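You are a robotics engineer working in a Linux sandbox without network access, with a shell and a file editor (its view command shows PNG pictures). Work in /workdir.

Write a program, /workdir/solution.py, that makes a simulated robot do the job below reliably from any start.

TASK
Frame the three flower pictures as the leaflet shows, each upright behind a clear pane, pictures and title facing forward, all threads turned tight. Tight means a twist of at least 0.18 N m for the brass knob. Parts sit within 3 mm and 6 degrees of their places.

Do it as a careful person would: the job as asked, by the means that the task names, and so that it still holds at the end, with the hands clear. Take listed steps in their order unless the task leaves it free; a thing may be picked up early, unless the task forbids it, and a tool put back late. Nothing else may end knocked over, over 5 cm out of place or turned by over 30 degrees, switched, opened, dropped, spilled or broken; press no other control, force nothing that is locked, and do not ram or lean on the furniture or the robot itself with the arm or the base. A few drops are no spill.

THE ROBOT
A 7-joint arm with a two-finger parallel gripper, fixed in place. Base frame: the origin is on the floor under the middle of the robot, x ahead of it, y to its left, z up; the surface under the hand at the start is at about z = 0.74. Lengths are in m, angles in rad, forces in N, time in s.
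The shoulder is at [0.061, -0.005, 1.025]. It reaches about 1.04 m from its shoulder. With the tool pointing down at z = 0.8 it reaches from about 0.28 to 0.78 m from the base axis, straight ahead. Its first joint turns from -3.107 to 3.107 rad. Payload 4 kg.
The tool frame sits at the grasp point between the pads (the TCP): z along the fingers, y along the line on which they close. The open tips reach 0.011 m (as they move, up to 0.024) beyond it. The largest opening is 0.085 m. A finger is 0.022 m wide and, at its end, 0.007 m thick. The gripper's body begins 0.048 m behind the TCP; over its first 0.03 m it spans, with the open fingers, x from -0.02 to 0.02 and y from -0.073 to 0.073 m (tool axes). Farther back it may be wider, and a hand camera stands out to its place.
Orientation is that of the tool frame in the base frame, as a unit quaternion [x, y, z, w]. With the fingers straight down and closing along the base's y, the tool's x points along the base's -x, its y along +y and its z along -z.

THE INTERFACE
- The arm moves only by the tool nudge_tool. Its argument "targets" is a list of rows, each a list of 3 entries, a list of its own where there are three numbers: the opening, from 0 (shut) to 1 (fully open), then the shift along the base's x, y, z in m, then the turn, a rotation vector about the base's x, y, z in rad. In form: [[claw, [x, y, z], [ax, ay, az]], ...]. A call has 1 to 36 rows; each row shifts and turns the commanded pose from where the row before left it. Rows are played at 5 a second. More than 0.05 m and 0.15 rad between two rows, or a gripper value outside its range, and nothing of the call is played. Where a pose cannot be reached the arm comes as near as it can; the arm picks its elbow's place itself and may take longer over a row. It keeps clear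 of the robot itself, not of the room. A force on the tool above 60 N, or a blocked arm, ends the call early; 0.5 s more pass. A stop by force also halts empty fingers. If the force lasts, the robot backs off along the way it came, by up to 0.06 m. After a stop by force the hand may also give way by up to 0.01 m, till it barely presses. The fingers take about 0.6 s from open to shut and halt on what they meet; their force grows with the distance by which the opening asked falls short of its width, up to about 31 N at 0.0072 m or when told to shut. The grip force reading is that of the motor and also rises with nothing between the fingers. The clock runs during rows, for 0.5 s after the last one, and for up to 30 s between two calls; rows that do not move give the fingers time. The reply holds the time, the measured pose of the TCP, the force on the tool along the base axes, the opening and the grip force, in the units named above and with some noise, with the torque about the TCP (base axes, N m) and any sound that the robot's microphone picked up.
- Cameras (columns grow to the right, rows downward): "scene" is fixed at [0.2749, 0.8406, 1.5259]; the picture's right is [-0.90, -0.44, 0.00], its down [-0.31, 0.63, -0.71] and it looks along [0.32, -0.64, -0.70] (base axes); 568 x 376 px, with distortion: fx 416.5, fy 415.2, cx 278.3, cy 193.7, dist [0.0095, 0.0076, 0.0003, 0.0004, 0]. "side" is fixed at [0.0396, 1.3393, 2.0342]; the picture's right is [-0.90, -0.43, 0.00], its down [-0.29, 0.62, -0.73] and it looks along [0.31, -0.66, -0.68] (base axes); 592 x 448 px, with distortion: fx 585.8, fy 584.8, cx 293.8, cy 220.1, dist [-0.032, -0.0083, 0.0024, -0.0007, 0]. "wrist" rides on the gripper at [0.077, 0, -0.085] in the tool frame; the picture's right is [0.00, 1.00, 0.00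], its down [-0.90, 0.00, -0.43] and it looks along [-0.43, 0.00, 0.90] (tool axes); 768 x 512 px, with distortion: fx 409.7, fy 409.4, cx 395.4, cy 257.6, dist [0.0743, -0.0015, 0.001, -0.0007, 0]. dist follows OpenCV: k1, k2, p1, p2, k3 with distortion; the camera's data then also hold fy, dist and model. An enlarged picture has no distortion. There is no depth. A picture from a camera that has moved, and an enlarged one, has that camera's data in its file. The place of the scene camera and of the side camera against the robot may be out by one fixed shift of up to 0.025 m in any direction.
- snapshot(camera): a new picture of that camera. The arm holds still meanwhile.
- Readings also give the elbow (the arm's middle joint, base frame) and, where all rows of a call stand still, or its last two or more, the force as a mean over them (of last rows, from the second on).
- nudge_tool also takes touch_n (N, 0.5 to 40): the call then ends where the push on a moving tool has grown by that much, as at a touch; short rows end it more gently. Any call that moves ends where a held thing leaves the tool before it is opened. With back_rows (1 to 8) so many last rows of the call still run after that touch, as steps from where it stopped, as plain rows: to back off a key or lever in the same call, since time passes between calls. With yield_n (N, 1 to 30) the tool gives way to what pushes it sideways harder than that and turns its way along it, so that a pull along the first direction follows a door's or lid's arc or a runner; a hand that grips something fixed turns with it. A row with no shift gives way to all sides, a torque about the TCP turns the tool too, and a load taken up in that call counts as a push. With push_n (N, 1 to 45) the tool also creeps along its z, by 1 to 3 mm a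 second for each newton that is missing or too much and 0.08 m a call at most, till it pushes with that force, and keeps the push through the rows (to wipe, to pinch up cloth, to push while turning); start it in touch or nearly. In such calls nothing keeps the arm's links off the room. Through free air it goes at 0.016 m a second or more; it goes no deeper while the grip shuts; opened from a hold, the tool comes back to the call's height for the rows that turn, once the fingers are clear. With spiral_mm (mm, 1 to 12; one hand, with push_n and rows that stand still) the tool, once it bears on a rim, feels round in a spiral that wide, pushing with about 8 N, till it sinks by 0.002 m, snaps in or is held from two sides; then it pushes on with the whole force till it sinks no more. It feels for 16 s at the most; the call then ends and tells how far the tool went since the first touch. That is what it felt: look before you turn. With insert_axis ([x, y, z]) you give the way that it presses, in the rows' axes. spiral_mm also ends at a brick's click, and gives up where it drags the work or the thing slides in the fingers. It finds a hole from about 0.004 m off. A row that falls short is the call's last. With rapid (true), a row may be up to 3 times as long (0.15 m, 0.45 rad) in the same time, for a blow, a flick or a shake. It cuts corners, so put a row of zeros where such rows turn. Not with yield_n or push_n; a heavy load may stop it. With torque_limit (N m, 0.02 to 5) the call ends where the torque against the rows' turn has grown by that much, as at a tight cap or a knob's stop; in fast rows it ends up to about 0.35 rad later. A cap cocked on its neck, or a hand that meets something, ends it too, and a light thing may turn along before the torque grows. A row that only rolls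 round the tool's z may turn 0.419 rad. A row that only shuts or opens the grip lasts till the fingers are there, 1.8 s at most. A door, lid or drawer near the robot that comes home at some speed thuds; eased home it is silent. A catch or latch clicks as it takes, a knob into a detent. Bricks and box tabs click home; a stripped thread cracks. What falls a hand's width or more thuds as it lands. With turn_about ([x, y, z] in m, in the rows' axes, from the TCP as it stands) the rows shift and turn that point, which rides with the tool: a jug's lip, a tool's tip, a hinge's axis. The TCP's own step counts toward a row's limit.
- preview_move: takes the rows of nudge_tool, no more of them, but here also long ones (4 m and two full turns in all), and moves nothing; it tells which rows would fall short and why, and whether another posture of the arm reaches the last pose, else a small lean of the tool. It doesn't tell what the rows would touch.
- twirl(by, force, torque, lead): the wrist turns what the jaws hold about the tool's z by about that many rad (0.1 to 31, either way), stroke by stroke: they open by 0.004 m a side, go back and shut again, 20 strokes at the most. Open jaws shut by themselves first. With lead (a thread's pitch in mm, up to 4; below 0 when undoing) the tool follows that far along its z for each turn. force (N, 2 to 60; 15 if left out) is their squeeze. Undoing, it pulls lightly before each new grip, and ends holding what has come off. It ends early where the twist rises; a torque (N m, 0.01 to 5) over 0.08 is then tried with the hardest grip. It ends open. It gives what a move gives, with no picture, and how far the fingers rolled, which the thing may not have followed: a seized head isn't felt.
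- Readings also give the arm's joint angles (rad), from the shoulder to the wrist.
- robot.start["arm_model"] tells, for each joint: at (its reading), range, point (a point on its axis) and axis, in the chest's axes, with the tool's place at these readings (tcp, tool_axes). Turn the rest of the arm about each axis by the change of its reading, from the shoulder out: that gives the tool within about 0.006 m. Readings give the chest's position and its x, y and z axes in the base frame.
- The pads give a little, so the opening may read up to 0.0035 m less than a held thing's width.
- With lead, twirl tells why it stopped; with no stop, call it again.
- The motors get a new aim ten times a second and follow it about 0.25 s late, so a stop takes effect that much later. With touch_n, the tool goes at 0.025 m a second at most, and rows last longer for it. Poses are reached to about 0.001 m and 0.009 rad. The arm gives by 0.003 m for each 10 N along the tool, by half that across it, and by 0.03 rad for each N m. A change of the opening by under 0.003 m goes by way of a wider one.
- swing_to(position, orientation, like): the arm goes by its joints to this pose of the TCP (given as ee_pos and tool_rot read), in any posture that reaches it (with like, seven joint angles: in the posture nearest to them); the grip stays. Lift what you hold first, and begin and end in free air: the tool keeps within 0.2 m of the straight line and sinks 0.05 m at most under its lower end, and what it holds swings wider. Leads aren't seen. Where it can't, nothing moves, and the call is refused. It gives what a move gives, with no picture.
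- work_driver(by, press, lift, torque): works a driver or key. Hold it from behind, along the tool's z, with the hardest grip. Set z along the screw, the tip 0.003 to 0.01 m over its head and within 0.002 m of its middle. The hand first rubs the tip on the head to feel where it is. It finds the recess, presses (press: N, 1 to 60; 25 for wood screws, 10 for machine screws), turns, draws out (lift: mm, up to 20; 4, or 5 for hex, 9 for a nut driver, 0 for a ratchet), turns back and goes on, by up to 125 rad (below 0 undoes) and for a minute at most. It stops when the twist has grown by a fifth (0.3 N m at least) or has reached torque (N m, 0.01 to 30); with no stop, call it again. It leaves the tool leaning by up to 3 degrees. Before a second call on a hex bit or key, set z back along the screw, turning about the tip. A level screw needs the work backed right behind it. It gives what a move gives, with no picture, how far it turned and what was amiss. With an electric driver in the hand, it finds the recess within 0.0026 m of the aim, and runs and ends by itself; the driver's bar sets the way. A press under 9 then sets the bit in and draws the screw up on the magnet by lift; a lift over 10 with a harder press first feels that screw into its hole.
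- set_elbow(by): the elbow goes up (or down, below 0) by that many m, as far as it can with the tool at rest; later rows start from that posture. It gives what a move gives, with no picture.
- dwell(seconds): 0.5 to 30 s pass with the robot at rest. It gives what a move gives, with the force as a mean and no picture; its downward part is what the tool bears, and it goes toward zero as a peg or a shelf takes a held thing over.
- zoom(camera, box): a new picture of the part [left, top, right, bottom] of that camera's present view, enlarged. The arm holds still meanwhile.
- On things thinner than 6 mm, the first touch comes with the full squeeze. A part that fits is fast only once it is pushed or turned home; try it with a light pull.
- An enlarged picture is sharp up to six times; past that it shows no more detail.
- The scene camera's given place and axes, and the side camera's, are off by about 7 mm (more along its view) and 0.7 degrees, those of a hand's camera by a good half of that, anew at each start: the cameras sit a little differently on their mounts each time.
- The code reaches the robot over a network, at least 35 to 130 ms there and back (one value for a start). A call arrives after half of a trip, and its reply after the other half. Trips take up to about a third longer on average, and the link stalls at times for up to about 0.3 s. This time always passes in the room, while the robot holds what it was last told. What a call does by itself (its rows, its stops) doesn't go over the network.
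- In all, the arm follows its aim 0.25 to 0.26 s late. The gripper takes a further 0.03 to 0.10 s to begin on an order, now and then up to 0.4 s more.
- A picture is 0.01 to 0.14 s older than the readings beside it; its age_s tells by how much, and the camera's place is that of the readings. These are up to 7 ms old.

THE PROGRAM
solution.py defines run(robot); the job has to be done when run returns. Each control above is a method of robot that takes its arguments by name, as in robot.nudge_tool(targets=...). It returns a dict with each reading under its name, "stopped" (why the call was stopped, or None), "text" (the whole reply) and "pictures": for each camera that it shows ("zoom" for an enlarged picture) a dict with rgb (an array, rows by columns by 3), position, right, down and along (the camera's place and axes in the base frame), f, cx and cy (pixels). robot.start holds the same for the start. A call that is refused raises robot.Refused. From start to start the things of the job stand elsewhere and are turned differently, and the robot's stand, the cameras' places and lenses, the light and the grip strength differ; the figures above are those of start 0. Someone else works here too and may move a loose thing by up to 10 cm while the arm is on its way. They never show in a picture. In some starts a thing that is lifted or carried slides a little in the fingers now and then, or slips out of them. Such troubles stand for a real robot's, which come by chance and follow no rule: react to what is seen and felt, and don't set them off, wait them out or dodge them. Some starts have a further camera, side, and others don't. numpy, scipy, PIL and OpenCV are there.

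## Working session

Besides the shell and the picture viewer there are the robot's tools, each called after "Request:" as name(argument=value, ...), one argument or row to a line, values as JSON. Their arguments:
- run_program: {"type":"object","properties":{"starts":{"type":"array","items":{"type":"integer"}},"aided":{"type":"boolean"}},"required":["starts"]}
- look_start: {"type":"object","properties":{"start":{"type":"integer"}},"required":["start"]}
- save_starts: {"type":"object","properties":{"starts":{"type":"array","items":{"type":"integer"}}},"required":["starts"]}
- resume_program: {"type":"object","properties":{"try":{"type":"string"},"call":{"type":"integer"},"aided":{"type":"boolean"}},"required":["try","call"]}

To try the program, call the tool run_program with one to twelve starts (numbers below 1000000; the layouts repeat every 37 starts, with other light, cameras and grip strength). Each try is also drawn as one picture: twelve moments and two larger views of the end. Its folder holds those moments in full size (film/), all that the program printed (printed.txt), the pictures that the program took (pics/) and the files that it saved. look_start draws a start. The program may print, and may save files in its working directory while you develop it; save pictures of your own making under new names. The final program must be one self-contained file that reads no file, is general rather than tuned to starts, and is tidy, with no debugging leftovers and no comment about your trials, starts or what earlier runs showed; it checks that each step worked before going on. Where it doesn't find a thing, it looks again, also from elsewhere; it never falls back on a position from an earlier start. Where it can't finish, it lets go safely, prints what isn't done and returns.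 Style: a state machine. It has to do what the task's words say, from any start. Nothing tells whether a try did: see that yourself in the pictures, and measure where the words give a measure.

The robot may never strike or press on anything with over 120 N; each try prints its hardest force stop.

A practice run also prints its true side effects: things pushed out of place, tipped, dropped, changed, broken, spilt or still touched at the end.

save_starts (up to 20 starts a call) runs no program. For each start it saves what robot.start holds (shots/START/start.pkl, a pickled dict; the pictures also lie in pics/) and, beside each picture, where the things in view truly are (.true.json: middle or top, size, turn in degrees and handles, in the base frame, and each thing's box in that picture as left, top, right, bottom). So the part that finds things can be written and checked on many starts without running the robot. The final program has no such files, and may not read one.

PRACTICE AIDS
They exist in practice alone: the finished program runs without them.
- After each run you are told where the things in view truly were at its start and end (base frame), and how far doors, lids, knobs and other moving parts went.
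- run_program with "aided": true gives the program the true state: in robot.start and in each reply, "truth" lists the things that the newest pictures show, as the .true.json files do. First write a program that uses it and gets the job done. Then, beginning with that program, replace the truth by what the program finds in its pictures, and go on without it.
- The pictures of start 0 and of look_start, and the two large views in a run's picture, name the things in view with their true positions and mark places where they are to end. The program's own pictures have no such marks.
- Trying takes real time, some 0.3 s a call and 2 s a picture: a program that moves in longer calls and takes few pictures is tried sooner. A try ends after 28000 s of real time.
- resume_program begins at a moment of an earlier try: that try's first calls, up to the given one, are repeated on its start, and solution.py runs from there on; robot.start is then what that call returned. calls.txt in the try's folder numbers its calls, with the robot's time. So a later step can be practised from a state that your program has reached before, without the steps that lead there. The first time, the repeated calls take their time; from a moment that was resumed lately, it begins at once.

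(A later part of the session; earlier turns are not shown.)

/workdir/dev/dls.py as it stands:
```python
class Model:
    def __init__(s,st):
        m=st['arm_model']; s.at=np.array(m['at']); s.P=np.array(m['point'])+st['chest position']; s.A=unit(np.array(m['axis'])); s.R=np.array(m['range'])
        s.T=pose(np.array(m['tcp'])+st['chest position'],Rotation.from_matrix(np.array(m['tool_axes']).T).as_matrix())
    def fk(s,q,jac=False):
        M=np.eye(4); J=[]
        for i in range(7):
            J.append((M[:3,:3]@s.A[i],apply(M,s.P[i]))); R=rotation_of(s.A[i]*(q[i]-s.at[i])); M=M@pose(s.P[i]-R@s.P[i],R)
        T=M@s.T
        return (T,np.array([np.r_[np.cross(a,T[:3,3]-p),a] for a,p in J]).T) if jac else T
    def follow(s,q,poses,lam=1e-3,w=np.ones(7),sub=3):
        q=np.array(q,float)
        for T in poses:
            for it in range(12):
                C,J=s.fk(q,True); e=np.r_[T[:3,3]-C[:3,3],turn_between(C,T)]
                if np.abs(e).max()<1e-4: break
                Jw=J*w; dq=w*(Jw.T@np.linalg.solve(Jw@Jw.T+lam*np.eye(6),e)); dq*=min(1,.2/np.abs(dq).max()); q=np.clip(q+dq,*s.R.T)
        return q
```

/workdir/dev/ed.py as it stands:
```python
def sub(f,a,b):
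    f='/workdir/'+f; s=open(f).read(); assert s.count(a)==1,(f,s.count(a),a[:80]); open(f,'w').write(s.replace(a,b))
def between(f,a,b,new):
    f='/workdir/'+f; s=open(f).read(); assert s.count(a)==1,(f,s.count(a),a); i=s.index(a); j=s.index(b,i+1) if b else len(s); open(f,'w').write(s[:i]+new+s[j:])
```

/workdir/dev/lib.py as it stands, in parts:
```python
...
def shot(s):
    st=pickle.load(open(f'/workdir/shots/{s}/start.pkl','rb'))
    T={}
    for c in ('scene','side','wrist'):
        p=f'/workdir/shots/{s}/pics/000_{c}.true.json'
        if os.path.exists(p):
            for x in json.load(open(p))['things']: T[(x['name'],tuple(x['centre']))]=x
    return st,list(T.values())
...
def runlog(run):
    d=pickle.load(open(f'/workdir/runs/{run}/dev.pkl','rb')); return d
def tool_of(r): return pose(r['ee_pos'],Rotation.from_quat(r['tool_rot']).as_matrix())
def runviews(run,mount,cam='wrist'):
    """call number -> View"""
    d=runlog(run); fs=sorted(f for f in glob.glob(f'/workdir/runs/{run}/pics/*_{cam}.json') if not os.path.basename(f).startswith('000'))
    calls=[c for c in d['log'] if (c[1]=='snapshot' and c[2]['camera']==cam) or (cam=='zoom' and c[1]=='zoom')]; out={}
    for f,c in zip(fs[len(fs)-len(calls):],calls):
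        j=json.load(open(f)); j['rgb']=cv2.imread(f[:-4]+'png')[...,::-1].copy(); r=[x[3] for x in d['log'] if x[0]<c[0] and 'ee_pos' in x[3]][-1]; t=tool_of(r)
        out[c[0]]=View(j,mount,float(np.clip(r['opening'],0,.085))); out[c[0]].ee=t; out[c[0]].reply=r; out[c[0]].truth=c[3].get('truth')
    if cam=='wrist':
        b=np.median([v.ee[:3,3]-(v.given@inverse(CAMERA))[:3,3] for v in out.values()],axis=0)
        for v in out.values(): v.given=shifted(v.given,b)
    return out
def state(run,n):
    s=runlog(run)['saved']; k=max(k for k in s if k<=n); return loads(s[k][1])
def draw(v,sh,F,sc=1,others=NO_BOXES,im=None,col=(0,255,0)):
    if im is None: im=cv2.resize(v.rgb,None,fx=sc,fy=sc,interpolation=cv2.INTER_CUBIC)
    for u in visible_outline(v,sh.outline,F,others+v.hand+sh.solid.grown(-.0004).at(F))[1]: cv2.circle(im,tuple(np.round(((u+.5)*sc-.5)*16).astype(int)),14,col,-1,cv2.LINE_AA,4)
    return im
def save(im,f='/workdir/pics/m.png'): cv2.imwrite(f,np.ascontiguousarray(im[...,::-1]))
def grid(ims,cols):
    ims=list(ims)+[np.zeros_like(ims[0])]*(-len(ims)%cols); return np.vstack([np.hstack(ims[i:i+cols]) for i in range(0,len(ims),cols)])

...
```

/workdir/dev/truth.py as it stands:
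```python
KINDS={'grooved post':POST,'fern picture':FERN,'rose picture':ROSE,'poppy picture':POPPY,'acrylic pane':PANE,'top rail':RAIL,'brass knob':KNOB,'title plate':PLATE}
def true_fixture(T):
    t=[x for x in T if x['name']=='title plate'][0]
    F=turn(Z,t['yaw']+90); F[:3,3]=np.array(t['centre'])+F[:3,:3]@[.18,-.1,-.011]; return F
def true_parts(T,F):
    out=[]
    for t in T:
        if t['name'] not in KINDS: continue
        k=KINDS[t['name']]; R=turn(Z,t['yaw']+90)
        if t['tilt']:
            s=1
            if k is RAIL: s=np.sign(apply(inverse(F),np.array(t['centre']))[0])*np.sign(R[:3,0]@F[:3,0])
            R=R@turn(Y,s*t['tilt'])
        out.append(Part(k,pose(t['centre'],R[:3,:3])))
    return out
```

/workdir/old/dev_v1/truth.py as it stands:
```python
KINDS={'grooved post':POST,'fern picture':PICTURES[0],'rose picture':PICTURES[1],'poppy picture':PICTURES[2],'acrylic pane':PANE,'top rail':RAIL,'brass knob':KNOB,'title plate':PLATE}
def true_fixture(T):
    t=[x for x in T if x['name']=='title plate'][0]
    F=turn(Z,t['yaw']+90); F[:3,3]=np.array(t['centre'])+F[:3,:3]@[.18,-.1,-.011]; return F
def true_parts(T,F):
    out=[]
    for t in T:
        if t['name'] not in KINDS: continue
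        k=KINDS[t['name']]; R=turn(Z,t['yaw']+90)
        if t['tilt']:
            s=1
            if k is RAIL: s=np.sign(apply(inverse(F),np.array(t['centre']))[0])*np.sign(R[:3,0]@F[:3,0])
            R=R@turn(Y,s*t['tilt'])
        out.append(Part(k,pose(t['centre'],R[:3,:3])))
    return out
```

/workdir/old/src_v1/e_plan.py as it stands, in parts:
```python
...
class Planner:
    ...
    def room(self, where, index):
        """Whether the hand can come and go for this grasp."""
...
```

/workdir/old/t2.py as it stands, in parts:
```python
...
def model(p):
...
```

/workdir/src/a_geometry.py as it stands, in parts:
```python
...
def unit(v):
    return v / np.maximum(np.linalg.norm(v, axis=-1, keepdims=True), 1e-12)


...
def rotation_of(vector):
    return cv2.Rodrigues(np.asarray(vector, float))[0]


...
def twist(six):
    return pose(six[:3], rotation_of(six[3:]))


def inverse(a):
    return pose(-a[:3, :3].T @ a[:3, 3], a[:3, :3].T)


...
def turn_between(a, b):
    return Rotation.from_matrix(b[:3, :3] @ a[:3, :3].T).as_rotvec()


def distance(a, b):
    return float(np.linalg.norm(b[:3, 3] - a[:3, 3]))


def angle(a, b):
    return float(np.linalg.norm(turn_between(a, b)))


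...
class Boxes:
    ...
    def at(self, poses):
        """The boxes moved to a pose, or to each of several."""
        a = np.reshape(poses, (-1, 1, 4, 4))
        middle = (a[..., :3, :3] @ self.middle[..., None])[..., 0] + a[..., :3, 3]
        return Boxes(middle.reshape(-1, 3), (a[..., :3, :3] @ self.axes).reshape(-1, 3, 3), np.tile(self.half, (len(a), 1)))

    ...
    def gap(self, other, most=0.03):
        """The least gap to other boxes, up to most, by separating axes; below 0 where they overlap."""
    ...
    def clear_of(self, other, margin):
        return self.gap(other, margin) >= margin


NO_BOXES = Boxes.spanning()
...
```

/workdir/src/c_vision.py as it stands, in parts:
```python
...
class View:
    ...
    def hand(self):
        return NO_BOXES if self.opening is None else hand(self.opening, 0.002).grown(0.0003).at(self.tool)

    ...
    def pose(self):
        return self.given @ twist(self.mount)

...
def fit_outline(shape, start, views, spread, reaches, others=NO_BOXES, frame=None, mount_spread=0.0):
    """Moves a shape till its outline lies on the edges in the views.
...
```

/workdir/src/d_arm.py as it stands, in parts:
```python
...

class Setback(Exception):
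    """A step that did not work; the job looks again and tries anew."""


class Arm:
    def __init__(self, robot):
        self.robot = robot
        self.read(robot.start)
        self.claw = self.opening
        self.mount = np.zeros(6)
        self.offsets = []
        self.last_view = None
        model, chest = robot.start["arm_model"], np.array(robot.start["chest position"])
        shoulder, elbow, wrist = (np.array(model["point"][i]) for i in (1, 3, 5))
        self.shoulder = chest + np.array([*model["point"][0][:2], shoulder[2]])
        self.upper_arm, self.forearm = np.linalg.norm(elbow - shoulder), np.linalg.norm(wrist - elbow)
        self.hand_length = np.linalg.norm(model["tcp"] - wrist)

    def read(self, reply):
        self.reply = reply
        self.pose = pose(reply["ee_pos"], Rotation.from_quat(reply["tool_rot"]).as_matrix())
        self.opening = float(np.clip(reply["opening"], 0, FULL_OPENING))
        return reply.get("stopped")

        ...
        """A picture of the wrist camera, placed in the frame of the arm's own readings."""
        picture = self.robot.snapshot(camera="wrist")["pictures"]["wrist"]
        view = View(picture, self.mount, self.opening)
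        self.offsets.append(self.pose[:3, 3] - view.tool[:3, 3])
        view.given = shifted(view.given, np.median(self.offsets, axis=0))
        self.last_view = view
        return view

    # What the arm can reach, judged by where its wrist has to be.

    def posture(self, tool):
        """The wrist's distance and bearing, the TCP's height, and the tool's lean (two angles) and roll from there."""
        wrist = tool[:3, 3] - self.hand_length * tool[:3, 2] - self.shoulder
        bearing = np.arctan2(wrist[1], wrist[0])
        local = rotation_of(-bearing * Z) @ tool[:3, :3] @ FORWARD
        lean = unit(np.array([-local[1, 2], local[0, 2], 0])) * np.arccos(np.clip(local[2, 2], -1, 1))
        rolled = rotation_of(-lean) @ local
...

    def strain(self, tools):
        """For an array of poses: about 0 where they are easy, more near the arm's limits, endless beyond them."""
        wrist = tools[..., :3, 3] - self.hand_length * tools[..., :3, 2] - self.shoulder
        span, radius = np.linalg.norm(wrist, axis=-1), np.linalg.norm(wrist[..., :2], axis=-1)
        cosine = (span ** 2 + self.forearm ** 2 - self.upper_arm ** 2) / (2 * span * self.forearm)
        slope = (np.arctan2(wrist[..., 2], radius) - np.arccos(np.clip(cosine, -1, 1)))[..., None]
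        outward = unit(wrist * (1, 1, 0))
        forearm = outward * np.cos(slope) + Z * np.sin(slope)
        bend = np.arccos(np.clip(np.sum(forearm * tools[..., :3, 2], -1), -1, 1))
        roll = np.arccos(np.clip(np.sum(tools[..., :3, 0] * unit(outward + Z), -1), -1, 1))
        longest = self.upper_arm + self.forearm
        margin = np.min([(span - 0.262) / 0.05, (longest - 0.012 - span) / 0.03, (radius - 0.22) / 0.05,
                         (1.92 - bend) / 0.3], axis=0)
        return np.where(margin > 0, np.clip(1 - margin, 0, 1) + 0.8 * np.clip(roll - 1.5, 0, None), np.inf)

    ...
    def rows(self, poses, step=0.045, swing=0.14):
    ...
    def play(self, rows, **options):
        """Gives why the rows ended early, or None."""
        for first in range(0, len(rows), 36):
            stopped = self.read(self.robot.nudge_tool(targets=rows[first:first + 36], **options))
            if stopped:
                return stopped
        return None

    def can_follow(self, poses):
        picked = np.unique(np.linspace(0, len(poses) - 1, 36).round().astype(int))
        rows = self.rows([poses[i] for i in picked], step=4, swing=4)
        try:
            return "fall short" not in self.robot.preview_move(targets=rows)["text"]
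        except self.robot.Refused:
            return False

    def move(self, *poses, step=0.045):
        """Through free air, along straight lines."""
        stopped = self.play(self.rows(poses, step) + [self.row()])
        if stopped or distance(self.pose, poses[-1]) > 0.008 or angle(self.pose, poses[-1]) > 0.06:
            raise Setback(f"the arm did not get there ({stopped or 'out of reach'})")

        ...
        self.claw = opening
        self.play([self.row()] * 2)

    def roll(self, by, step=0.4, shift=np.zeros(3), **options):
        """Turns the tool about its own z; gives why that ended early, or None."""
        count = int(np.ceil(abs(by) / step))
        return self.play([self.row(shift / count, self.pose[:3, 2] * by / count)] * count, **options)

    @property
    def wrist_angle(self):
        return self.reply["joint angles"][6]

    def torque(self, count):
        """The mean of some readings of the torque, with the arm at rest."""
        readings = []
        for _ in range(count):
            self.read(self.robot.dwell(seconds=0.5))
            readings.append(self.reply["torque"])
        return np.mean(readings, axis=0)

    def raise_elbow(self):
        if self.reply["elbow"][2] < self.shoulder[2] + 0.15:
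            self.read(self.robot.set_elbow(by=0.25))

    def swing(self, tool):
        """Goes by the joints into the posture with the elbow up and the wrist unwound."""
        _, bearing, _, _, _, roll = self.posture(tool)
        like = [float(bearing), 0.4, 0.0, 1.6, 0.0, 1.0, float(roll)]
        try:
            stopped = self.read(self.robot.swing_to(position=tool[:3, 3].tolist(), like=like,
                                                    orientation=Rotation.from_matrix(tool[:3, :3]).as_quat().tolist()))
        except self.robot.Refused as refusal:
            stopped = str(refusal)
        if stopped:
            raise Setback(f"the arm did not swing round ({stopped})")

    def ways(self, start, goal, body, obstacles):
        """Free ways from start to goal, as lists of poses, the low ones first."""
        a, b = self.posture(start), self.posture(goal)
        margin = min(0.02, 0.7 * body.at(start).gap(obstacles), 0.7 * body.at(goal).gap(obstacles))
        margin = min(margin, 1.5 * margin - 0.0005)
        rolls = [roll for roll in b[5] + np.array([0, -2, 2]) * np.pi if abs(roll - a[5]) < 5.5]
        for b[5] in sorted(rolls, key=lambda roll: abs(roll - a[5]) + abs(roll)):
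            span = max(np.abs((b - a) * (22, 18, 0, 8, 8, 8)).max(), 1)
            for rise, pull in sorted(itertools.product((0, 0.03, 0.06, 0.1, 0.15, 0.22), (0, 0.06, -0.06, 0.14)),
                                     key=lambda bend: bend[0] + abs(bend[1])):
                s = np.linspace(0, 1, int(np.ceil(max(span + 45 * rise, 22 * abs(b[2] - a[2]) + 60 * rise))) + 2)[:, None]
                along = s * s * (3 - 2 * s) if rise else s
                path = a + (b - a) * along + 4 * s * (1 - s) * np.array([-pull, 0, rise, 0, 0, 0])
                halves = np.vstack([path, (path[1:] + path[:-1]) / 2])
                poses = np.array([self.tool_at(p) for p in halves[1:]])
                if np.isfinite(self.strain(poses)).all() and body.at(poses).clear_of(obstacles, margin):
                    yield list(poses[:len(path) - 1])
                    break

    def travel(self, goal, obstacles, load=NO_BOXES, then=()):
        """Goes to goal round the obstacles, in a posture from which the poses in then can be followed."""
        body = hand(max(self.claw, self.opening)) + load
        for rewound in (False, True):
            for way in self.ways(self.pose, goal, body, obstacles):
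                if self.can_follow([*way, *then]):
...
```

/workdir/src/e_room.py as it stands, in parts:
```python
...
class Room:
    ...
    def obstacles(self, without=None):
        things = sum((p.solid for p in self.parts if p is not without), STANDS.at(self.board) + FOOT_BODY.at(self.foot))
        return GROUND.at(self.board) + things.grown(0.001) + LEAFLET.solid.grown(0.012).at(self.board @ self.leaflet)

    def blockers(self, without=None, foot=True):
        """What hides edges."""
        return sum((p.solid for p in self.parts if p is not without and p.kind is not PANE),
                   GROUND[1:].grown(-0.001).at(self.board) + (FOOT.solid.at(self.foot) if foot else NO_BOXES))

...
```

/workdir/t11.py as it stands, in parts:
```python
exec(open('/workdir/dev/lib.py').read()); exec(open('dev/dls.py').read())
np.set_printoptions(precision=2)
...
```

```bash
cd /workdir && cp -r src old/src_014 && python - <<'E'
exec(open('/workdir/dev/ed.py').read())
f='src/d_arm.py'
between(f,"    # What the arm can reach","    def strain",'''    # The arm's joints and reach, to about a centimetre.

    @property
    def joints(self):
        return np.array(self.reply["joint angles"])

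    def links(self, joints):
        """The poses of the seven links' far ends, the last being the tool's."""
        poses = [pose(self.shoulder)]
        for by, axis, length in zip(joints + (0, 0, 0, 0, 0, 0, np.pi), JOINT_AXES, self.lengths):
            poses.append(poses[-1] @ twist(np.r_[0, 0, 0, by * axis]) @ pose(length * Z))
        return np.array(poses[1:])

    def postures(self, tool):
        """The two sets of joint angles that reach a pose with the elbow on top, the less wound one first."""
        wrist = tool[:3, 3] - self.hand_length * tool[:3, 2] - self.shoulder
        elbow = np.arccos(np.clip((wrist @ wrist - self.upper_arm ** 2 - self.forearm ** 2)
                                  / (2 * self.upper_arm * self.forearm), -1, 1))
        lean = np.arctan2(np.hypot(*wrist[:2]), wrist[2]) \\
            - np.arctan2(self.forearm * np.sin(elbow), self.upper_arm + self.forearm * np.cos(elbow))
        joints = np.array([np.arctan2(wrist[1], wrist[0]), lean, 0, elbow, 0, 0, 0])
        rest = self.links(joints)[3, :3, :3].T @ tool[:3, :3]
        joints[4:] = -np.arctan2(rest[1, 2], rest[0, 2]), np.arccos(np.clip(rest[2, 2], -1, 1)), -np.arctan2(-rest[2, 1], rest[2, 0])
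        flipped = np.r_[joints[:4], joints[4:] * (1, -1, 1) - np.pi * np.sign(joints[4:]) * (1, 0, 1)]
        return sorted((joints, flipped), key=lambda option: np.max(np.abs(option[4:]) / EASY_RANGE[4:]))

    def winding(self, poses):
        """Above 1 where following these poses would wind a joint far; the arm takes the least motion for each step."""
        joints, most = self.joints, 0.0
        for before, after in itertools.pairwise([self.pose, *poses]):
            step = np.r_[after[:3, 3] - before[:3, 3], turn_between(before, after)]
            count = int(np.linalg.norm(step * (5, 5, 5, 1, 1, 1)) / 0.08) + 1
            for _ in range(count):
                links = self.links(joints)
                axes = np.einsum("nij,nj->ni", links[:, :3, :3], JOINT_AXES)
                levers = links[-1, :3, 3] - np.vstack([self.shoulder, links[:-1, :3, 3]])
                joints = joints + np.linalg.lstsq(np.c_[np.cross(axes, levers), axes].T, step / count, rcond=None)[0]
            most = max(most, np.max(np.abs(joints) / EASY_RANGE))
        self.predicted = joints
        return most

''')
sub(f,'''        self.hand_length = np.linalg.norm(model["tcp"] - wrist)
''','''        self.hand_length = np.linalg.norm(model["tcp"] - wrist)
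        self.lengths = (0, self.upper_arm, 0, self.forearm, 0, self.hand_length, 0)
''')
sub(f,'''

class Setback''','''
JOINT_AXES = np.array([Z, Y, -Z, Y, -Z, Y, -Z])
EASY_RANGE = np.array([2.4, 1.8, 1.7, 2.55, 2.3, 2.05, 3.0])


class Setback''')
between(f,"    def raise_elbow",None,'''    def raise_elbow(self):
        top = self.links(self.postures(self.pose)[0])[1, :3, 3]
        if np.linalg.norm(self.reply["elbow"] - top) > 0.15:
            self.read(self.robot.set_elbow(by=float(top[2] - self.reply["elbow"][2]) + 0.01))

    def swing(self, goal):
        """Goes by the joints to these angles, in as few stages as the arm accepts."""
        for stages in (1, 2, 4):
            try:
                for joints in np.linspace(self.joints, goal, stages + 1)[1:]:
                    tool = self.links(joints)[-1]
                    if self.read(self.robot.swing_to(position=tool[:3, 3].tolist(), like=joints.tolist(),
                                                     orientation=Rotation.from_matrix(tool[:3, :3]).as_quat().tolist())):
                        raise Setback("the arm was stopped while it swung round")
                return
            except self.robot.Refused:
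                continue
        raise Setback("the arm cannot swing round")

    def way(self, goal, joints, body, obstacles):
        """A low free way to goal along which the joints would turn evenly to these angles, as poses, or None."""
        start = self.joints
        margin = min(0.02, 0.7 * body.at(self.pose).gap(obstacles), 0.7 * body.at(goal).gap(obstacles))
        margin = min(margin, 1.5 * margin - 0.0005)
        errors = [np.r_[end[:3, 3] - tool[:3, 3], turn_between(tool, end)]
                  for end, tool in ((self.pose, self.links(start)[-1]), (goal, self.links(joints)[-1]))]
        for rise, pull in sorted(itertools.product((0, 0.03, 0.06, 0.1, 0.15, 0.22), (0, 0.06, -0.06, 0.14)),
                                 key=lambda bend: bend[0] + abs(bend[1])):
            count = int(np.max(np.abs(joints - start) * (18, 16, 8, 16, 8, 10, 8)) + 50 * rise) + 2
            poses = []
            for s in np.linspace(0, 1, 2 * count + 1)[1:]:
                along = s * s * (3 - 2 * s) if rise else s
                tool, error = self.links(start + along * (joints - start))[-1], errors[0] + along * (errors[1] - errors[0])
                bend = 4 * s * (1 - s) * (rise * Z - pull * unit((tool[:3, 3] - self.shoulder) * (1, 1, 0)))
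                poses.append(pose(tool[:3, 3] + error[:3] + bend, rotation_of(error[3:]) @ tool[:3, :3]))
            if np.isfinite(self.strain(np.array(poses))).all() and body.at(poses).clear_of(obstacles, margin):
                return poses[1::2]
        return None

    def travel(self, goal, obstacles, load=NO_BOXES, then=()):
        """Goes to goal round the obstacles, in a posture from which the poses in then can be followed."""
        body, postures = hand(max(self.claw, self.opening)) + load, self.postures(goal)
        for fresh in (None, *postures):
            if fresh is not None:
                self.rewind(fresh, body, obstacles)
            for joints in postures if fresh is None else [fresh]:
                way = self.way(goal, joints, body, obstacles)
                if way and (fresh is not None or self.winding([*way, *then]) < 1) and self.can_follow([*way, *then]):
                    self.move(*way)
                    return self.raise_elbow()
        raise Setback("there is no way for the arm")

    def aloft(self, joints):
        """Joint angles like these, with the hand well above everything."""
        bend = np.clip(joints[5], -1.2, 1.2)
        return np.array([joints[0] - joints[2] * np.cos(joints[1]), 0.05, 0, 1.45, joints[4], bend, joints[6]])

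    def rewind(self, joints, body, obstacles):
        """Rises well above everything and swings there into a posture like the one given."""
        high = self.aloft(self.joints)
        way = self.way(self.links(high)[-1], high, body, obstacles)
        if way:
            self.play(self.rows(way))
        if self.pose[2, 3] < self.shoulder[2] + 0.05:
            raise Setback("the arm cannot rise")
        self.swing(self.aloft(joints))
''')
sub(f,'''    @property
    def wrist_angle(self):
        return self.reply["joint angles"][6]

''','''    @property
    def wrist_angle(self):
        return self.joints[6]

''')
E
cat > t12.py <<'E'
exec(open('/workdir/dev/lib.py').read()); exec(open('dev/dls.py').read())
np.set_printoptions(precision=2)
class Sim:
    class Refused(Exception): pass
    def __init__(s,st): s.start=st; s.M=Model(st); s.q=np.array(st['joint angles']); s.swings=0; s.elb=0; s.rows=0
    def reply(s):
        T=s.M.fk(s.q); return {'ee_pos':T[:3,3],'tool_rot':Rotation.from_matrix(T[:3,:3]).as_quat(),'opening':.03,'joint angles':s.q.copy(),'elbow':s.elbow(s.q),'stopped':None}
    def elbow(s,q): return arm.links(q)[1,:3,3]
    def poses(s,targets):
        T=s.M.fk(s.q); ps=[]
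        for c,d,w in targets:
            n=int(max(np.linalg.norm(d)/.025,np.linalg.norm(w)/.07))+1
            for k in range(n): T=pose(T[:3,3]+np.array(d)/n,rotation_of(np.array(w)/n)@T[:3,:3]); ps.append(T)
        return ps
    def nudge_tool(s,targets,**k): s.q=s.M.follow(s.q,s.poses(targets)); s.rows+=len(targets); return s.reply()
    def preview_move(s,targets):
        ps=s.poses(targets); q=s.M.follow(s.q,ps); T=s.M.fk(q); return dict(text='fall short' if distance(T,ps[-1])>.004 or angle(T,ps[-1])>.03 else 'ok')
    def swing_to(s,position,orientation,like): s.swings+=1; s.q=s.M.follow(like,[pose(position,Rotation.from_quat(orientation).as_matrix())]); return s.reply()
    def set_elbow(s,by):
        s.elb+=1; T=s.M.fk(s.q); z0=s.elbow(s.q)[2]
        for i in range(80):
            n=np.linalg.svd(s.M.fk(s.q,True)[1])[2][-1]; c=[s.M.follow(s.q+g*.05*n,[T]) for g in (1,-1)]; b=max(c,key=lambda q:s.elbow(q)[2])
            if s.elbow(b)[2]<=s.elbow(s.q)[2] or s.elbow(s.q)[2]>z0+by: break
            s.q=b
        return s.reply()
for run in sys.argv[1:]:
    d=runlog(run); L=d['log']; st=shot(int(run.split('start')[1]))[0]; sim=Sim(st); arm=Arm(sim); room=state(run,40)['room']; room.parts=[]; t=time.time()
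    goals=[]
    for i,(n,name,kw,r) in enumerate(L):
        if name=='snapshot' and kw['camera']=='wrist' and n<345:
            p=[x[3] for x in L[:i] if 'ee_pos' in x[3]][-1]; prev=[x[1] for x in L[max(0,i-4):i]]
            goals.append((n,tool_of(p),'preview_move' in prev))
    for n,g,trav in goals:
        a,b,c=sim.swings,sim.elb,sim.rows
        try:
            if trav: arm.travel(g,room.obstacles())
            else: arm.move(g)
        except Setback as e: print(n,'SETBACK',e)
        if trav and (sim.swings>a or sim.elb>b or abs(sim.q[4])>1.8): print(n,sim.q,'pred',arm.predicted,'want',arm.postures(g)[0],'swing'*(sim.swings-a),'elb'*(sim.elb-b),sim.rows-c)
    print(run,len(goals),'swings',sim.swings,'elbow',sim.elb,'rows',sim.rows,time.time()-t)
E
export OMP_NUM_THREADS=1; python t12.py 014_start1 014_start5 014_start16
```

```text
20 [-2.21  0.69 -0.03  2.05 -0.87  1.44  2.8 ] pred [-4.    0.95 -2.68 -0.92  1.85  2.82  2.96] want [-2.19  0.69  0.    2.05 -0.88  1.45  2.82] swing  24
30 [ 0.64  0.52  0.07  2.31  0.56  1.37 -2.93] pred [ 1.28  0.7   0.95  2.32  0.34  1.15 -2.42] want [ 0.59  0.52  0.    2.31  0.56  1.38 -2.96]  elb 21
45 [ 0.94  0.78  0.84  1.99  1.65  0.63 -2.7 ] pred [ 1.21  1.2   1.49  2.   -0.87 -0.02 -0.41] want [ 0.39  0.64  0.    1.97 -1.36 -1.15  0.54]  elb 27
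59 [-1.11  0.54  0.    1.88  0.1   0.97  0.27] pred [-0.32  0.99  1.4   1.86 -0.77  1.36 -5.09] want [-1.11  0.54  0.    1.88  0.1   0.97  0.26] swing  42
69 [ 0.27  0.87  0.01  2.28 -1.05 -1.3  -0.  ] pred [ 0.27  0.88  0.01  2.29  2.14  1.33 -3.19] want [ 0.27  0.87  0.    2.28 -1.05 -1.31  0.  ] swing  43
97 [-2.55  0.49 -0.01  2.19 -0.71  1.31  2.77] pred [-3.5   1.26 -1.79  2.18  0.28  1.02  1.28] want [-2.54  0.49  0.    2.19 -0.72  1.31  2.78] swing  32
102 [-0.68 -0.06 -0.01  1.98  0.28  0.93 -0.78] pred [-1.06 -0.1  -0.39  2.   -2.93 -0.92  2.39] want [-0.67 -0.06  0.    1.98  0.28  0.93 -0.78] swing  24
115 [ 0.72  1.17  0.07  2.06 -2.   -1.47 -0.05] pred [ 0.17  1.35 -0.66  2.06  1.33  2.18  2.83] want [ 0.67  1.17  0.    2.06 -1.98 -1.53 -0.07] swing  38
126 [-0.07  0.24 -0.    1.99  0.22  0.87 -1.37] pred [-0.43  0.23 -0.45  2.01 -2.77 -0.87  1.59] want [-0.07  0.24  0.    1.99  0.22  0.87 -1.38] swing  31
156 [ 0.94  1.14  0.31  2.11  1.    1.01 -3.05] pred [ 1.5   1.55  1.11  2.18 -0.06  0.5  -1.96] want [ 0.71  1.12  0.    2.1  -2.   -1.27 -0.07]  elb 42
176 [-1.09  0.59  0.1   1.51 -0.91  1.57  2.22] pred [-1.68  0.78 -0.97  1.47 -0.37  1.27  1.77] want [-1.15  0.59  0.    1.5  -0.87  1.54  2.19]  elb 42
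190 [ 0.71  0.96  0.08  1.36  1.2   1.1  -2.2 ] pred [ 1.23  1.41  1.39  1.34 -0.37  0.76 -1.22] want [ 0.67  0.96  0.    1.36  1.25  1.14 -2.22]  elb 43
199 [ 0.3   0.41  0.1   1.96  1.52  0.78 -2.2 ] pred [ 1.07  0.67  1.28  1.97  0.68  0.19 -1.54] want [ 0.23  0.41  0.    1.95 -1.6  -0.82  0.94]  elb 29
014_start1 36 swings 7 elbow 6 rows 748 28.622235536575317
8 [-0.16  0.78  0.07  1.38 -1.03  1.2   2.03] pred [-0.65  0.94 -0.87  1.38 -0.28  0.88  1.56] want [-0.2   0.78  0.    1.38 -0.99  1.16  2.01]  elb 18
27 [-0.45  0.6   0.64  1.78  1.96 -1.44 -0.78] pred [-0.4   0.55  0.72  1.79  1.99 -1.46 -0.8 ] want [-0.88  0.54  0.    1.76 -0.96  1.16  2.2 ]   33
30 [ 1.17  1.57  2.49  2.09  2.08 -1.59 -3.05] pred [ 0.91  0.18  0.36  2.1   0.81  1.08 -2.09] want [ 0.55  0.2   0.    2.08  0.86  1.09 -2.11]  elb 28
33 [-0.91  0.31 -0.    2.15 -0.85  1.01  2.32] pred [-0.02  0.55  1.27  2.19  2.08 -1.55 -0.46] want [-0.9   0.31  0.    2.15 -0.85  1.01  2.31] swing  51
47 [ 0.85  0.67  0.09  1.54  1.61  0.66 -2.07] pred [ 1.42  0.95  1.16  1.54 -0.25  0.15 -0.69] want [ 0.8   0.68  0.    1.54 -1.5  -0.71  1.07]  elb 37
68 [ 0.71  0.68  0.08  1.83 -1.01 -0.66  0.54] pred [ 1.32  1.01  1.15  1.82  0.33 -0.25 -1.27] want [ 0.65  0.68  0.    1.83 -1.02 -0.7   0.58]  elb 41
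122 [ 1.18  1.04  0.06  1.15  1.28  0.92 -1.99] pred [ 1.64  1.32  1.22  1.17 -0.21  0.56 -1.16] want [ 1.15  1.05  0.    1.15  1.32  0.95 -2.  ]  elb 29
145 [ 1.33  0.86  0.07  1.62  1.41  0.96 -2.36] pred [ 1.9   1.05  1.06  1.66  0.39  0.42 -1.65] want [ 1.29  0.86  0.    1.62 -1.7  -1.    0.78]  elb 31
177 [ 0.4   0.45  0.11  1.89 -0.85 -0.31  0.63] pred [ 1.    0.6   1.01  1.9   0.72 -0.28 -1.19] want [ 0.32  0.45  0.    1.88 -0.92 -0.34  0.72]  elb 24
290 [-0.22  1.02  0.05  1.48 -1.04  1.25  2.49] pred [-0.67  1.14 -0.77  1.51 -0.34  0.86  2.01] want [-0.25  1.02  0.    1.48 -1.01  1.22  2.47]  elb 17
014_start5 58 swings 1 elbow 8 rows 1027 32.79048037528992
21 [ 1.86  0.74  0.    2.27 -1.45 -1.18  0.14] pred [ 2.7   1.27  1.35  2.31  0.37 -0.04 -1.84] want [ 1.86  0.74  0.    2.27 -1.45 -1.18  0.14] swing  34
24 [ 1.49  0.75  0.18  2.08 -2.23 -1.32  0.33] pred [ 1.5   0.76  0.16  2.08 -2.24 -1.33  0.33] want [ 1.37  0.75  0.    2.08 -2.19 -1.42  0.26]   11
27 [ 1.33  0.51  0.01  2.29  0.82  1.28 -2.85] pred [ 1.44  0.51  0.15  2.29 -2.35 -1.22  0.34] want [ 1.33  0.51  0.    2.29  0.81  1.28 -2.85] swing  30
45 [ 1.19  0.72  0.07  1.8   1.74  1.08 -2.51] pred [ 1.92  1.24  1.47  1.84 -0.1   0.07 -1.2 ] want [ 1.15  0.72  0.    1.8  -1.38 -1.12  0.64]  elb 33
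65 [ 1.09  0.88  0.07  2.11 -1.08 -1.2   0.11] pred [ 1.54  1.01  0.74  2.14 -1.   -0.75 -0.21] want [ 1.04  0.88  0.    2.11 -1.08 -1.24  0.13]  elb 27
88 [ 1.28  1.19  0.1   2.04 -2.02 -1.45 -0.04] pred [ 1.31  1.17  0.09  2.1  -2.05 -1.46 -0.07] want [ 1.2   1.19  0.    2.04 -1.99 -1.54 -0.08]   27
98 [ 1.23  0.09  0.31  2.25  1.17  0.63 -1.86] pred [ 2.25  0.45  1.69  2.24  0.09  0.31 -0.78] want [ 0.95  0.1   0.    2.24  1.2   0.66 -1.89]  elb 37
014_start16 61 swings 2 elbow 3 rows 1103 29.090696096420288
```

```bash
cd /workdir && python - <<'E'
exec(open('/workdir/dev/ed.py').read())
f='src/d_arm.py'
between(f,"    def raise_elbow","    def swing","")
sub(f,'''                    self.move(*way)
                    return self.raise_elbow()
''','''                    return self.move(*way)
''')
sub(f,"EASY_RANGE = np.array([2.4, 1.8, 1.7, 2.55, 2.3, 2.05, 3.0])","EASY_RANGE = np.array([2.5, 1.65, 1.8, 2.53, 2.4, 2.04, 3.0])")
E
sed -i 's/if trav and (sim.swings>a or sim.elb>b or abs(sim.q\[4\])>1.8)/if trav and (sim.swings>a or abs(sim.q[4])>1.5 or abs(sim.q[2])>1)/' t12.py; export OMP_NUM_THREADS=1; python t12.py 014_start1 014_start5 014_start16
```

```text
20 [-2.21  0.69 -0.03  2.05 -0.87  1.44  2.8 ] pred [-4.    0.95 -2.68 -0.92  1.85  2.82  2.96] want [-2.19  0.69  0.    2.05 -0.88  1.45  2.82] swing  24
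45 [ 1.19  1.21  1.48  2.   -0.61  0.04 -0.67] pred [ 1.22  1.2   1.48  2.01 -0.6  -0.01 -0.68] want [ 0.39  0.64  0.    1.97 -1.36 -1.15  0.54]   30
69 [ 0.95  1.17  1.    2.3  -0.73 -0.58 -0.67] pred [ 0.98  1.15  0.98  2.33 -0.74 -0.62 -0.67] want [ 0.27  0.87  0.    2.28 -1.05 -1.31  0.  ]   37
97 [-2.55  0.49 -0.01  2.19 -0.71  1.31  2.77] pred [-3.54  1.12 -1.69  2.17  0.12  1.    1.47] want [-2.54  0.49  0.    2.19 -0.72  1.31  2.78] swing  29
115 [ 0.72  1.17  0.07  2.06 -2.   -1.47 -0.05] pred [ 0.09  1.41 -0.76  2.05  1.36  2.31  2.8 ] want [ 0.67  1.17  0.    2.06 -1.98 -1.53 -0.07] swing  38
126 [-0.07  0.24 -0.    1.99  0.22  0.87 -1.37] pred [-0.43  0.23 -0.45  2.01 -2.77 -0.87  1.59] want [-0.07  0.24  0.    1.99  0.22  0.87 -1.38] swing  31
156 [ 1.44  1.52  1.05  2.13 -0.01  0.58 -2.02] pred [ 1.5   1.55  1.11  2.18 -0.06  0.5  -1.96] want [ 0.71  1.12  0.    2.1  -2.   -1.27 -0.07]   42
165 [ 1.52  1.01  1.26  2.19  0.03  0.69 -1.73] pred [ 1.56  0.99  1.29  2.17  0.04  0.73 -1.74] want [ 0.74  0.61  0.    2.16 -2.22 -1.17  0.36]   30
190 [ 1.21  1.27  1.2   1.39 -0.1   0.69 -1.39] pred [ 1.21  1.32  1.23  1.34 -0.11  0.73 -1.4 ] want [ 0.67  0.96  0.    1.36  1.25  1.14 -2.22]   43
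199 [ 1.08  0.78  1.38  1.98 -0.09  0.15 -0.82] pred [ 1.12  0.78  1.41  1.98 -0.08  0.16 -0.85] want [ 0.23  0.41  0.    1.95 -1.6  -0.82  0.94]   21
014_start1 36 swings 4 elbow 0 rows 819 23.29706859588623
20 [ 2.3   1.25  1.3   2.17 -0.52 -0.04 -0.91] pred [ 2.3   1.22  1.31  2.19 -0.58 -0.09 -0.84] want [ 1.51  0.76  0.    2.14 -1.38 -1.14  0.25]   32
24 [-0.81  0.59  0.23  2.13  1.59 -1.21 -0.48] pred [-0.83  0.56  0.27  2.13  1.65 -1.28 -0.52] want [-0.97  0.59  0.    2.13  1.62 -1.09 -0.48]   64
27 [-1.6   1.07 -1.43  1.74  0.35  0.81  1.08] pred [-1.67  0.99 -1.62  1.76  0.26  0.91  1.06] want [-0.88  0.54  0.    1.76 -0.96  1.16  2.2 ]   30
47 [ 1.4   0.92  1.13  1.57 -0.05  0.13 -0.86] pred [ 1.4   0.94  1.12  1.54 -0.06  0.14 -0.87] want [ 0.8   0.68  0.    1.54 -1.5  -0.71  1.07]   37
68 [ 1.27  0.9   1.01  1.85 -0.15 -0.24 -0.7 ] pred [ 1.27  0.92  1.01  1.83 -0.15 -0.24 -0.71] want [ 0.65  0.68  0.    1.83 -1.02 -0.7   0.58]   32
80 [ 0.54  0.53  0.88  2.34  1.5  -0.47  1.72] pred [ 0.35  0.42  0.61  2.32  1.65 -0.29  1.58] want [-0.11  0.41  0.    2.32  0.93 -0.05  2.32]   42
122 [ 1.61  1.29  1.15  1.18 -0.15  0.57 -1.2 ] pred [ 1.63  1.3   1.17  1.18 -0.13  0.56 -1.21] want [ 1.15  1.05  0.    1.15  1.32  0.95 -2.  ]   29
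126 [ 1.61  1.29  1.15  1.18 -0.15  0.56 -1.2 ] pred [ 1.61  1.28  1.15  1.19 -0.15  0.56 -1.2 ] want [ 1.15  1.04  0.    1.16  1.33  0.95 -2.01]   14
145 [ 1.95  1.29  1.33  1.65 -0.46  0.43 -0.97] pred [ 1.97  1.29  1.33  1.67 -0.47  0.42 -0.98] want [ 1.29  0.86  0.    1.62 -1.7  -1.    0.78]   15
168 [ 1.42  1.28  1.17  1.26 -0.45  0.35 -0.81] pred [ 1.43  1.28  1.18  1.28 -0.46  0.33 -0.81] want [ 0.93  1.02  0.    1.23  1.48  0.76 -2.03]   24
014_start5 58 swings 0 elbow 0 rows 1062 21.85225200653076
21 [ 1.86  0.74  0.    2.27 -1.45 -1.18  0.14] pred [ 2.7   1.27  1.35  2.31  0.37 -0.04 -1.84] want [ 1.86  0.74  0.    2.27 -1.45 -1.18  0.14] swing  34
24 [ 1.49  0.75  0.18  2.08 -2.23 -1.32  0.33] pred [ 1.5   0.76  0.16  2.08 -2.24 -1.33  0.33] want [ 1.37  0.75  0.    2.08 -2.19 -1.42  0.26]   11
27 [ 1.44  0.51  0.14  2.29 -2.35 -1.23  0.34] pred [ 1.44  0.51  0.15  2.29 -2.35 -1.22  0.34] want [ 1.33  0.51  0.    2.29  0.81  1.28 -2.85]   6
45 [ 1.9   1.34  1.56  1.83 -0.92  0.21 -0.44] pred [ 1.93  1.34  1.57  1.82 -0.96  0.18 -0.42] want [ 1.15  0.72  0.    1.8  -1.38 -1.12  0.64]   33
56 [ 0.82  0.78  1.07  1.86 -0.66  1.24  0.54] pred [ 0.82  0.74  1.08  1.87 -0.64  1.24  0.54] want [ 0.16  0.56  0.    1.83 -0.04  1.01 -0.12]   44
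65 [ 1.86  1.5   1.38  2.14 -2.93  0.28  1.38] pred [ 1.13  0.8   0.06  2.16 -1.12 -1.21  0.13] want [ 1.04  0.88  0.    2.11 -1.08 -1.24  0.13]   29
78 [-0.11  0.48  0.    1.96 -0.    0.71  0.11] pred [ 0.71  1.26  1.76  1.98 -4.35 -1.63 -1.83] want [-0.11  0.48  0.    1.96  0.    0.71  0.11] swing  68
88 [ 1.39  1.2   0.24  2.05 -2.07 -1.33  0.02] pred [ 1.39  1.21  0.23  2.09 -2.09 -1.35 -0.  ] want [ 1.2   1.19  0.    2.04 -1.99 -1.54 -0.08]   29
98 [ 2.19  0.42  1.63  2.27  0.21  0.26 -0.88] pred [ 2.24  0.45  1.68  2.24  0.09  0.31 -0.78] want [ 0.95  0.1   0.    2.24  1.2   0.66 -1.89]   36
158 [ 1.26  1.18  0.07  2.04 -2.01 -1.47 -0.04] pred [ 0.73  1.34 -0.62  2.03  1.34  2.15  2.86] want [ 1.21  1.19  0.    2.04 -1.99 -1.53 -0.07] swing  41
168 [ 2.17  0.42  1.63  2.27  0.16  0.24 -0.82] pred [ 2.24  0.44  1.68  2.24  0.1   0.29 -0.78] want [ 0.94  0.1   0.    2.24  1.21  0.65 -1.89]   38
014_start16 61 swings 3 elbow 0 rows 1092 24.11333155632019
```

```bash
cd /workdir && cat > t13.py <<'E'
exec(open('/workdir/dev/lib.py').read())
ims=[]
for run,n in (('014_start1',45),('014_start16',45),('014_start1',176),('014_start5',300)):
    S=state(run,n-1); V=runviews(run,S['arm'].mount); v=V[n]; kind=S['transfer'].part.kind
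    known=v.tool@S['held']; pads=v.tool@pose(.015*Z); bl=S['room'].blockers(S['transfer'].part)
    fit=lambda st,re: fit_outline(kind,st,[v],[0.003, 0.0004, 0.003, 0.004, 0.04, 0.004],re,bl,pads)
    a=fit(known,[.003,.002,.001,.001]); b=max((fit(pads@twist((x,0,z,0,p,0))@inverse(pads)@known,[.005,.003,.002,.001,.001]) for x in (-.006,0,.006) for z in (-.006,0,.006,.012) for p in (-.12,0,.12)),key=lambda f:f[1])
    im=draw(v,kind,a[0],2,bl); im=draw(v,kind,b[0],2,bl,im,(255,0,0)); ims.append(im[300:,560:1000]); print(a[1],b[1])
save(grid(ims,4))
E
python t13.py; sed -n '/#45 /,/#55 /p' runs/014_start1/notes.txt | cut -c1-150
```

```text
0.7112419920325662 0.8172059672620731
0.7228888744493203 0.8206020519790529
0.3921150814574872 0.8121115156972509
0.6927709443855958 0.7399237295603612
#45 t105 held 0.711 [-0.8 0.0 -0.1 | -0 2 -2] end [-0.1 -0.2 -0.7 | -2 -2 0] 0.022
#45 t105 held? 0.817 [-3.6 0.0 1.9 | -0 -61 -1] end [-3.7 -0.1 -4.0 | -1 61 0]
#47 t110 over [  0.7  -0.6 142.4] [-7.  3. -2.] [0.2, 0.2, -0.2] [-0.05, -0.02, -0.02] 
#48 t111 over [ -0.2   0.8 141.2] [-6.  2. -1.] [-0.4, 0.2, -1.4] [0.01, -0.01, 0.0] 
#49 t112 over [ -0.    0.7 140.1] [-6.  2. -1.] [-0.6, -0.1, -0.7] [0.04, -0.01, -0.02] 
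#50 t114 entry True [ -0.8  -0.3 130. ] [-7. -1. -1.] [2.4, 0.2, -0.8] [0.03, -0.12, 0.02] 
#52 t122 seat True [-0.4 -0.4  0.3] [-2. -1. -0.] [0.5, 1.5, 0.6] [0.1, -0.06, -0.01] stopped in row 9: the force on the tool changed by as much a
#55 t124 put 0.577 [0.1 -0.5 -0.1 | 0 -0 2] foot 0.801 [-0.5 -0.0 0.0 | 0 -0 -2] 0.001
```

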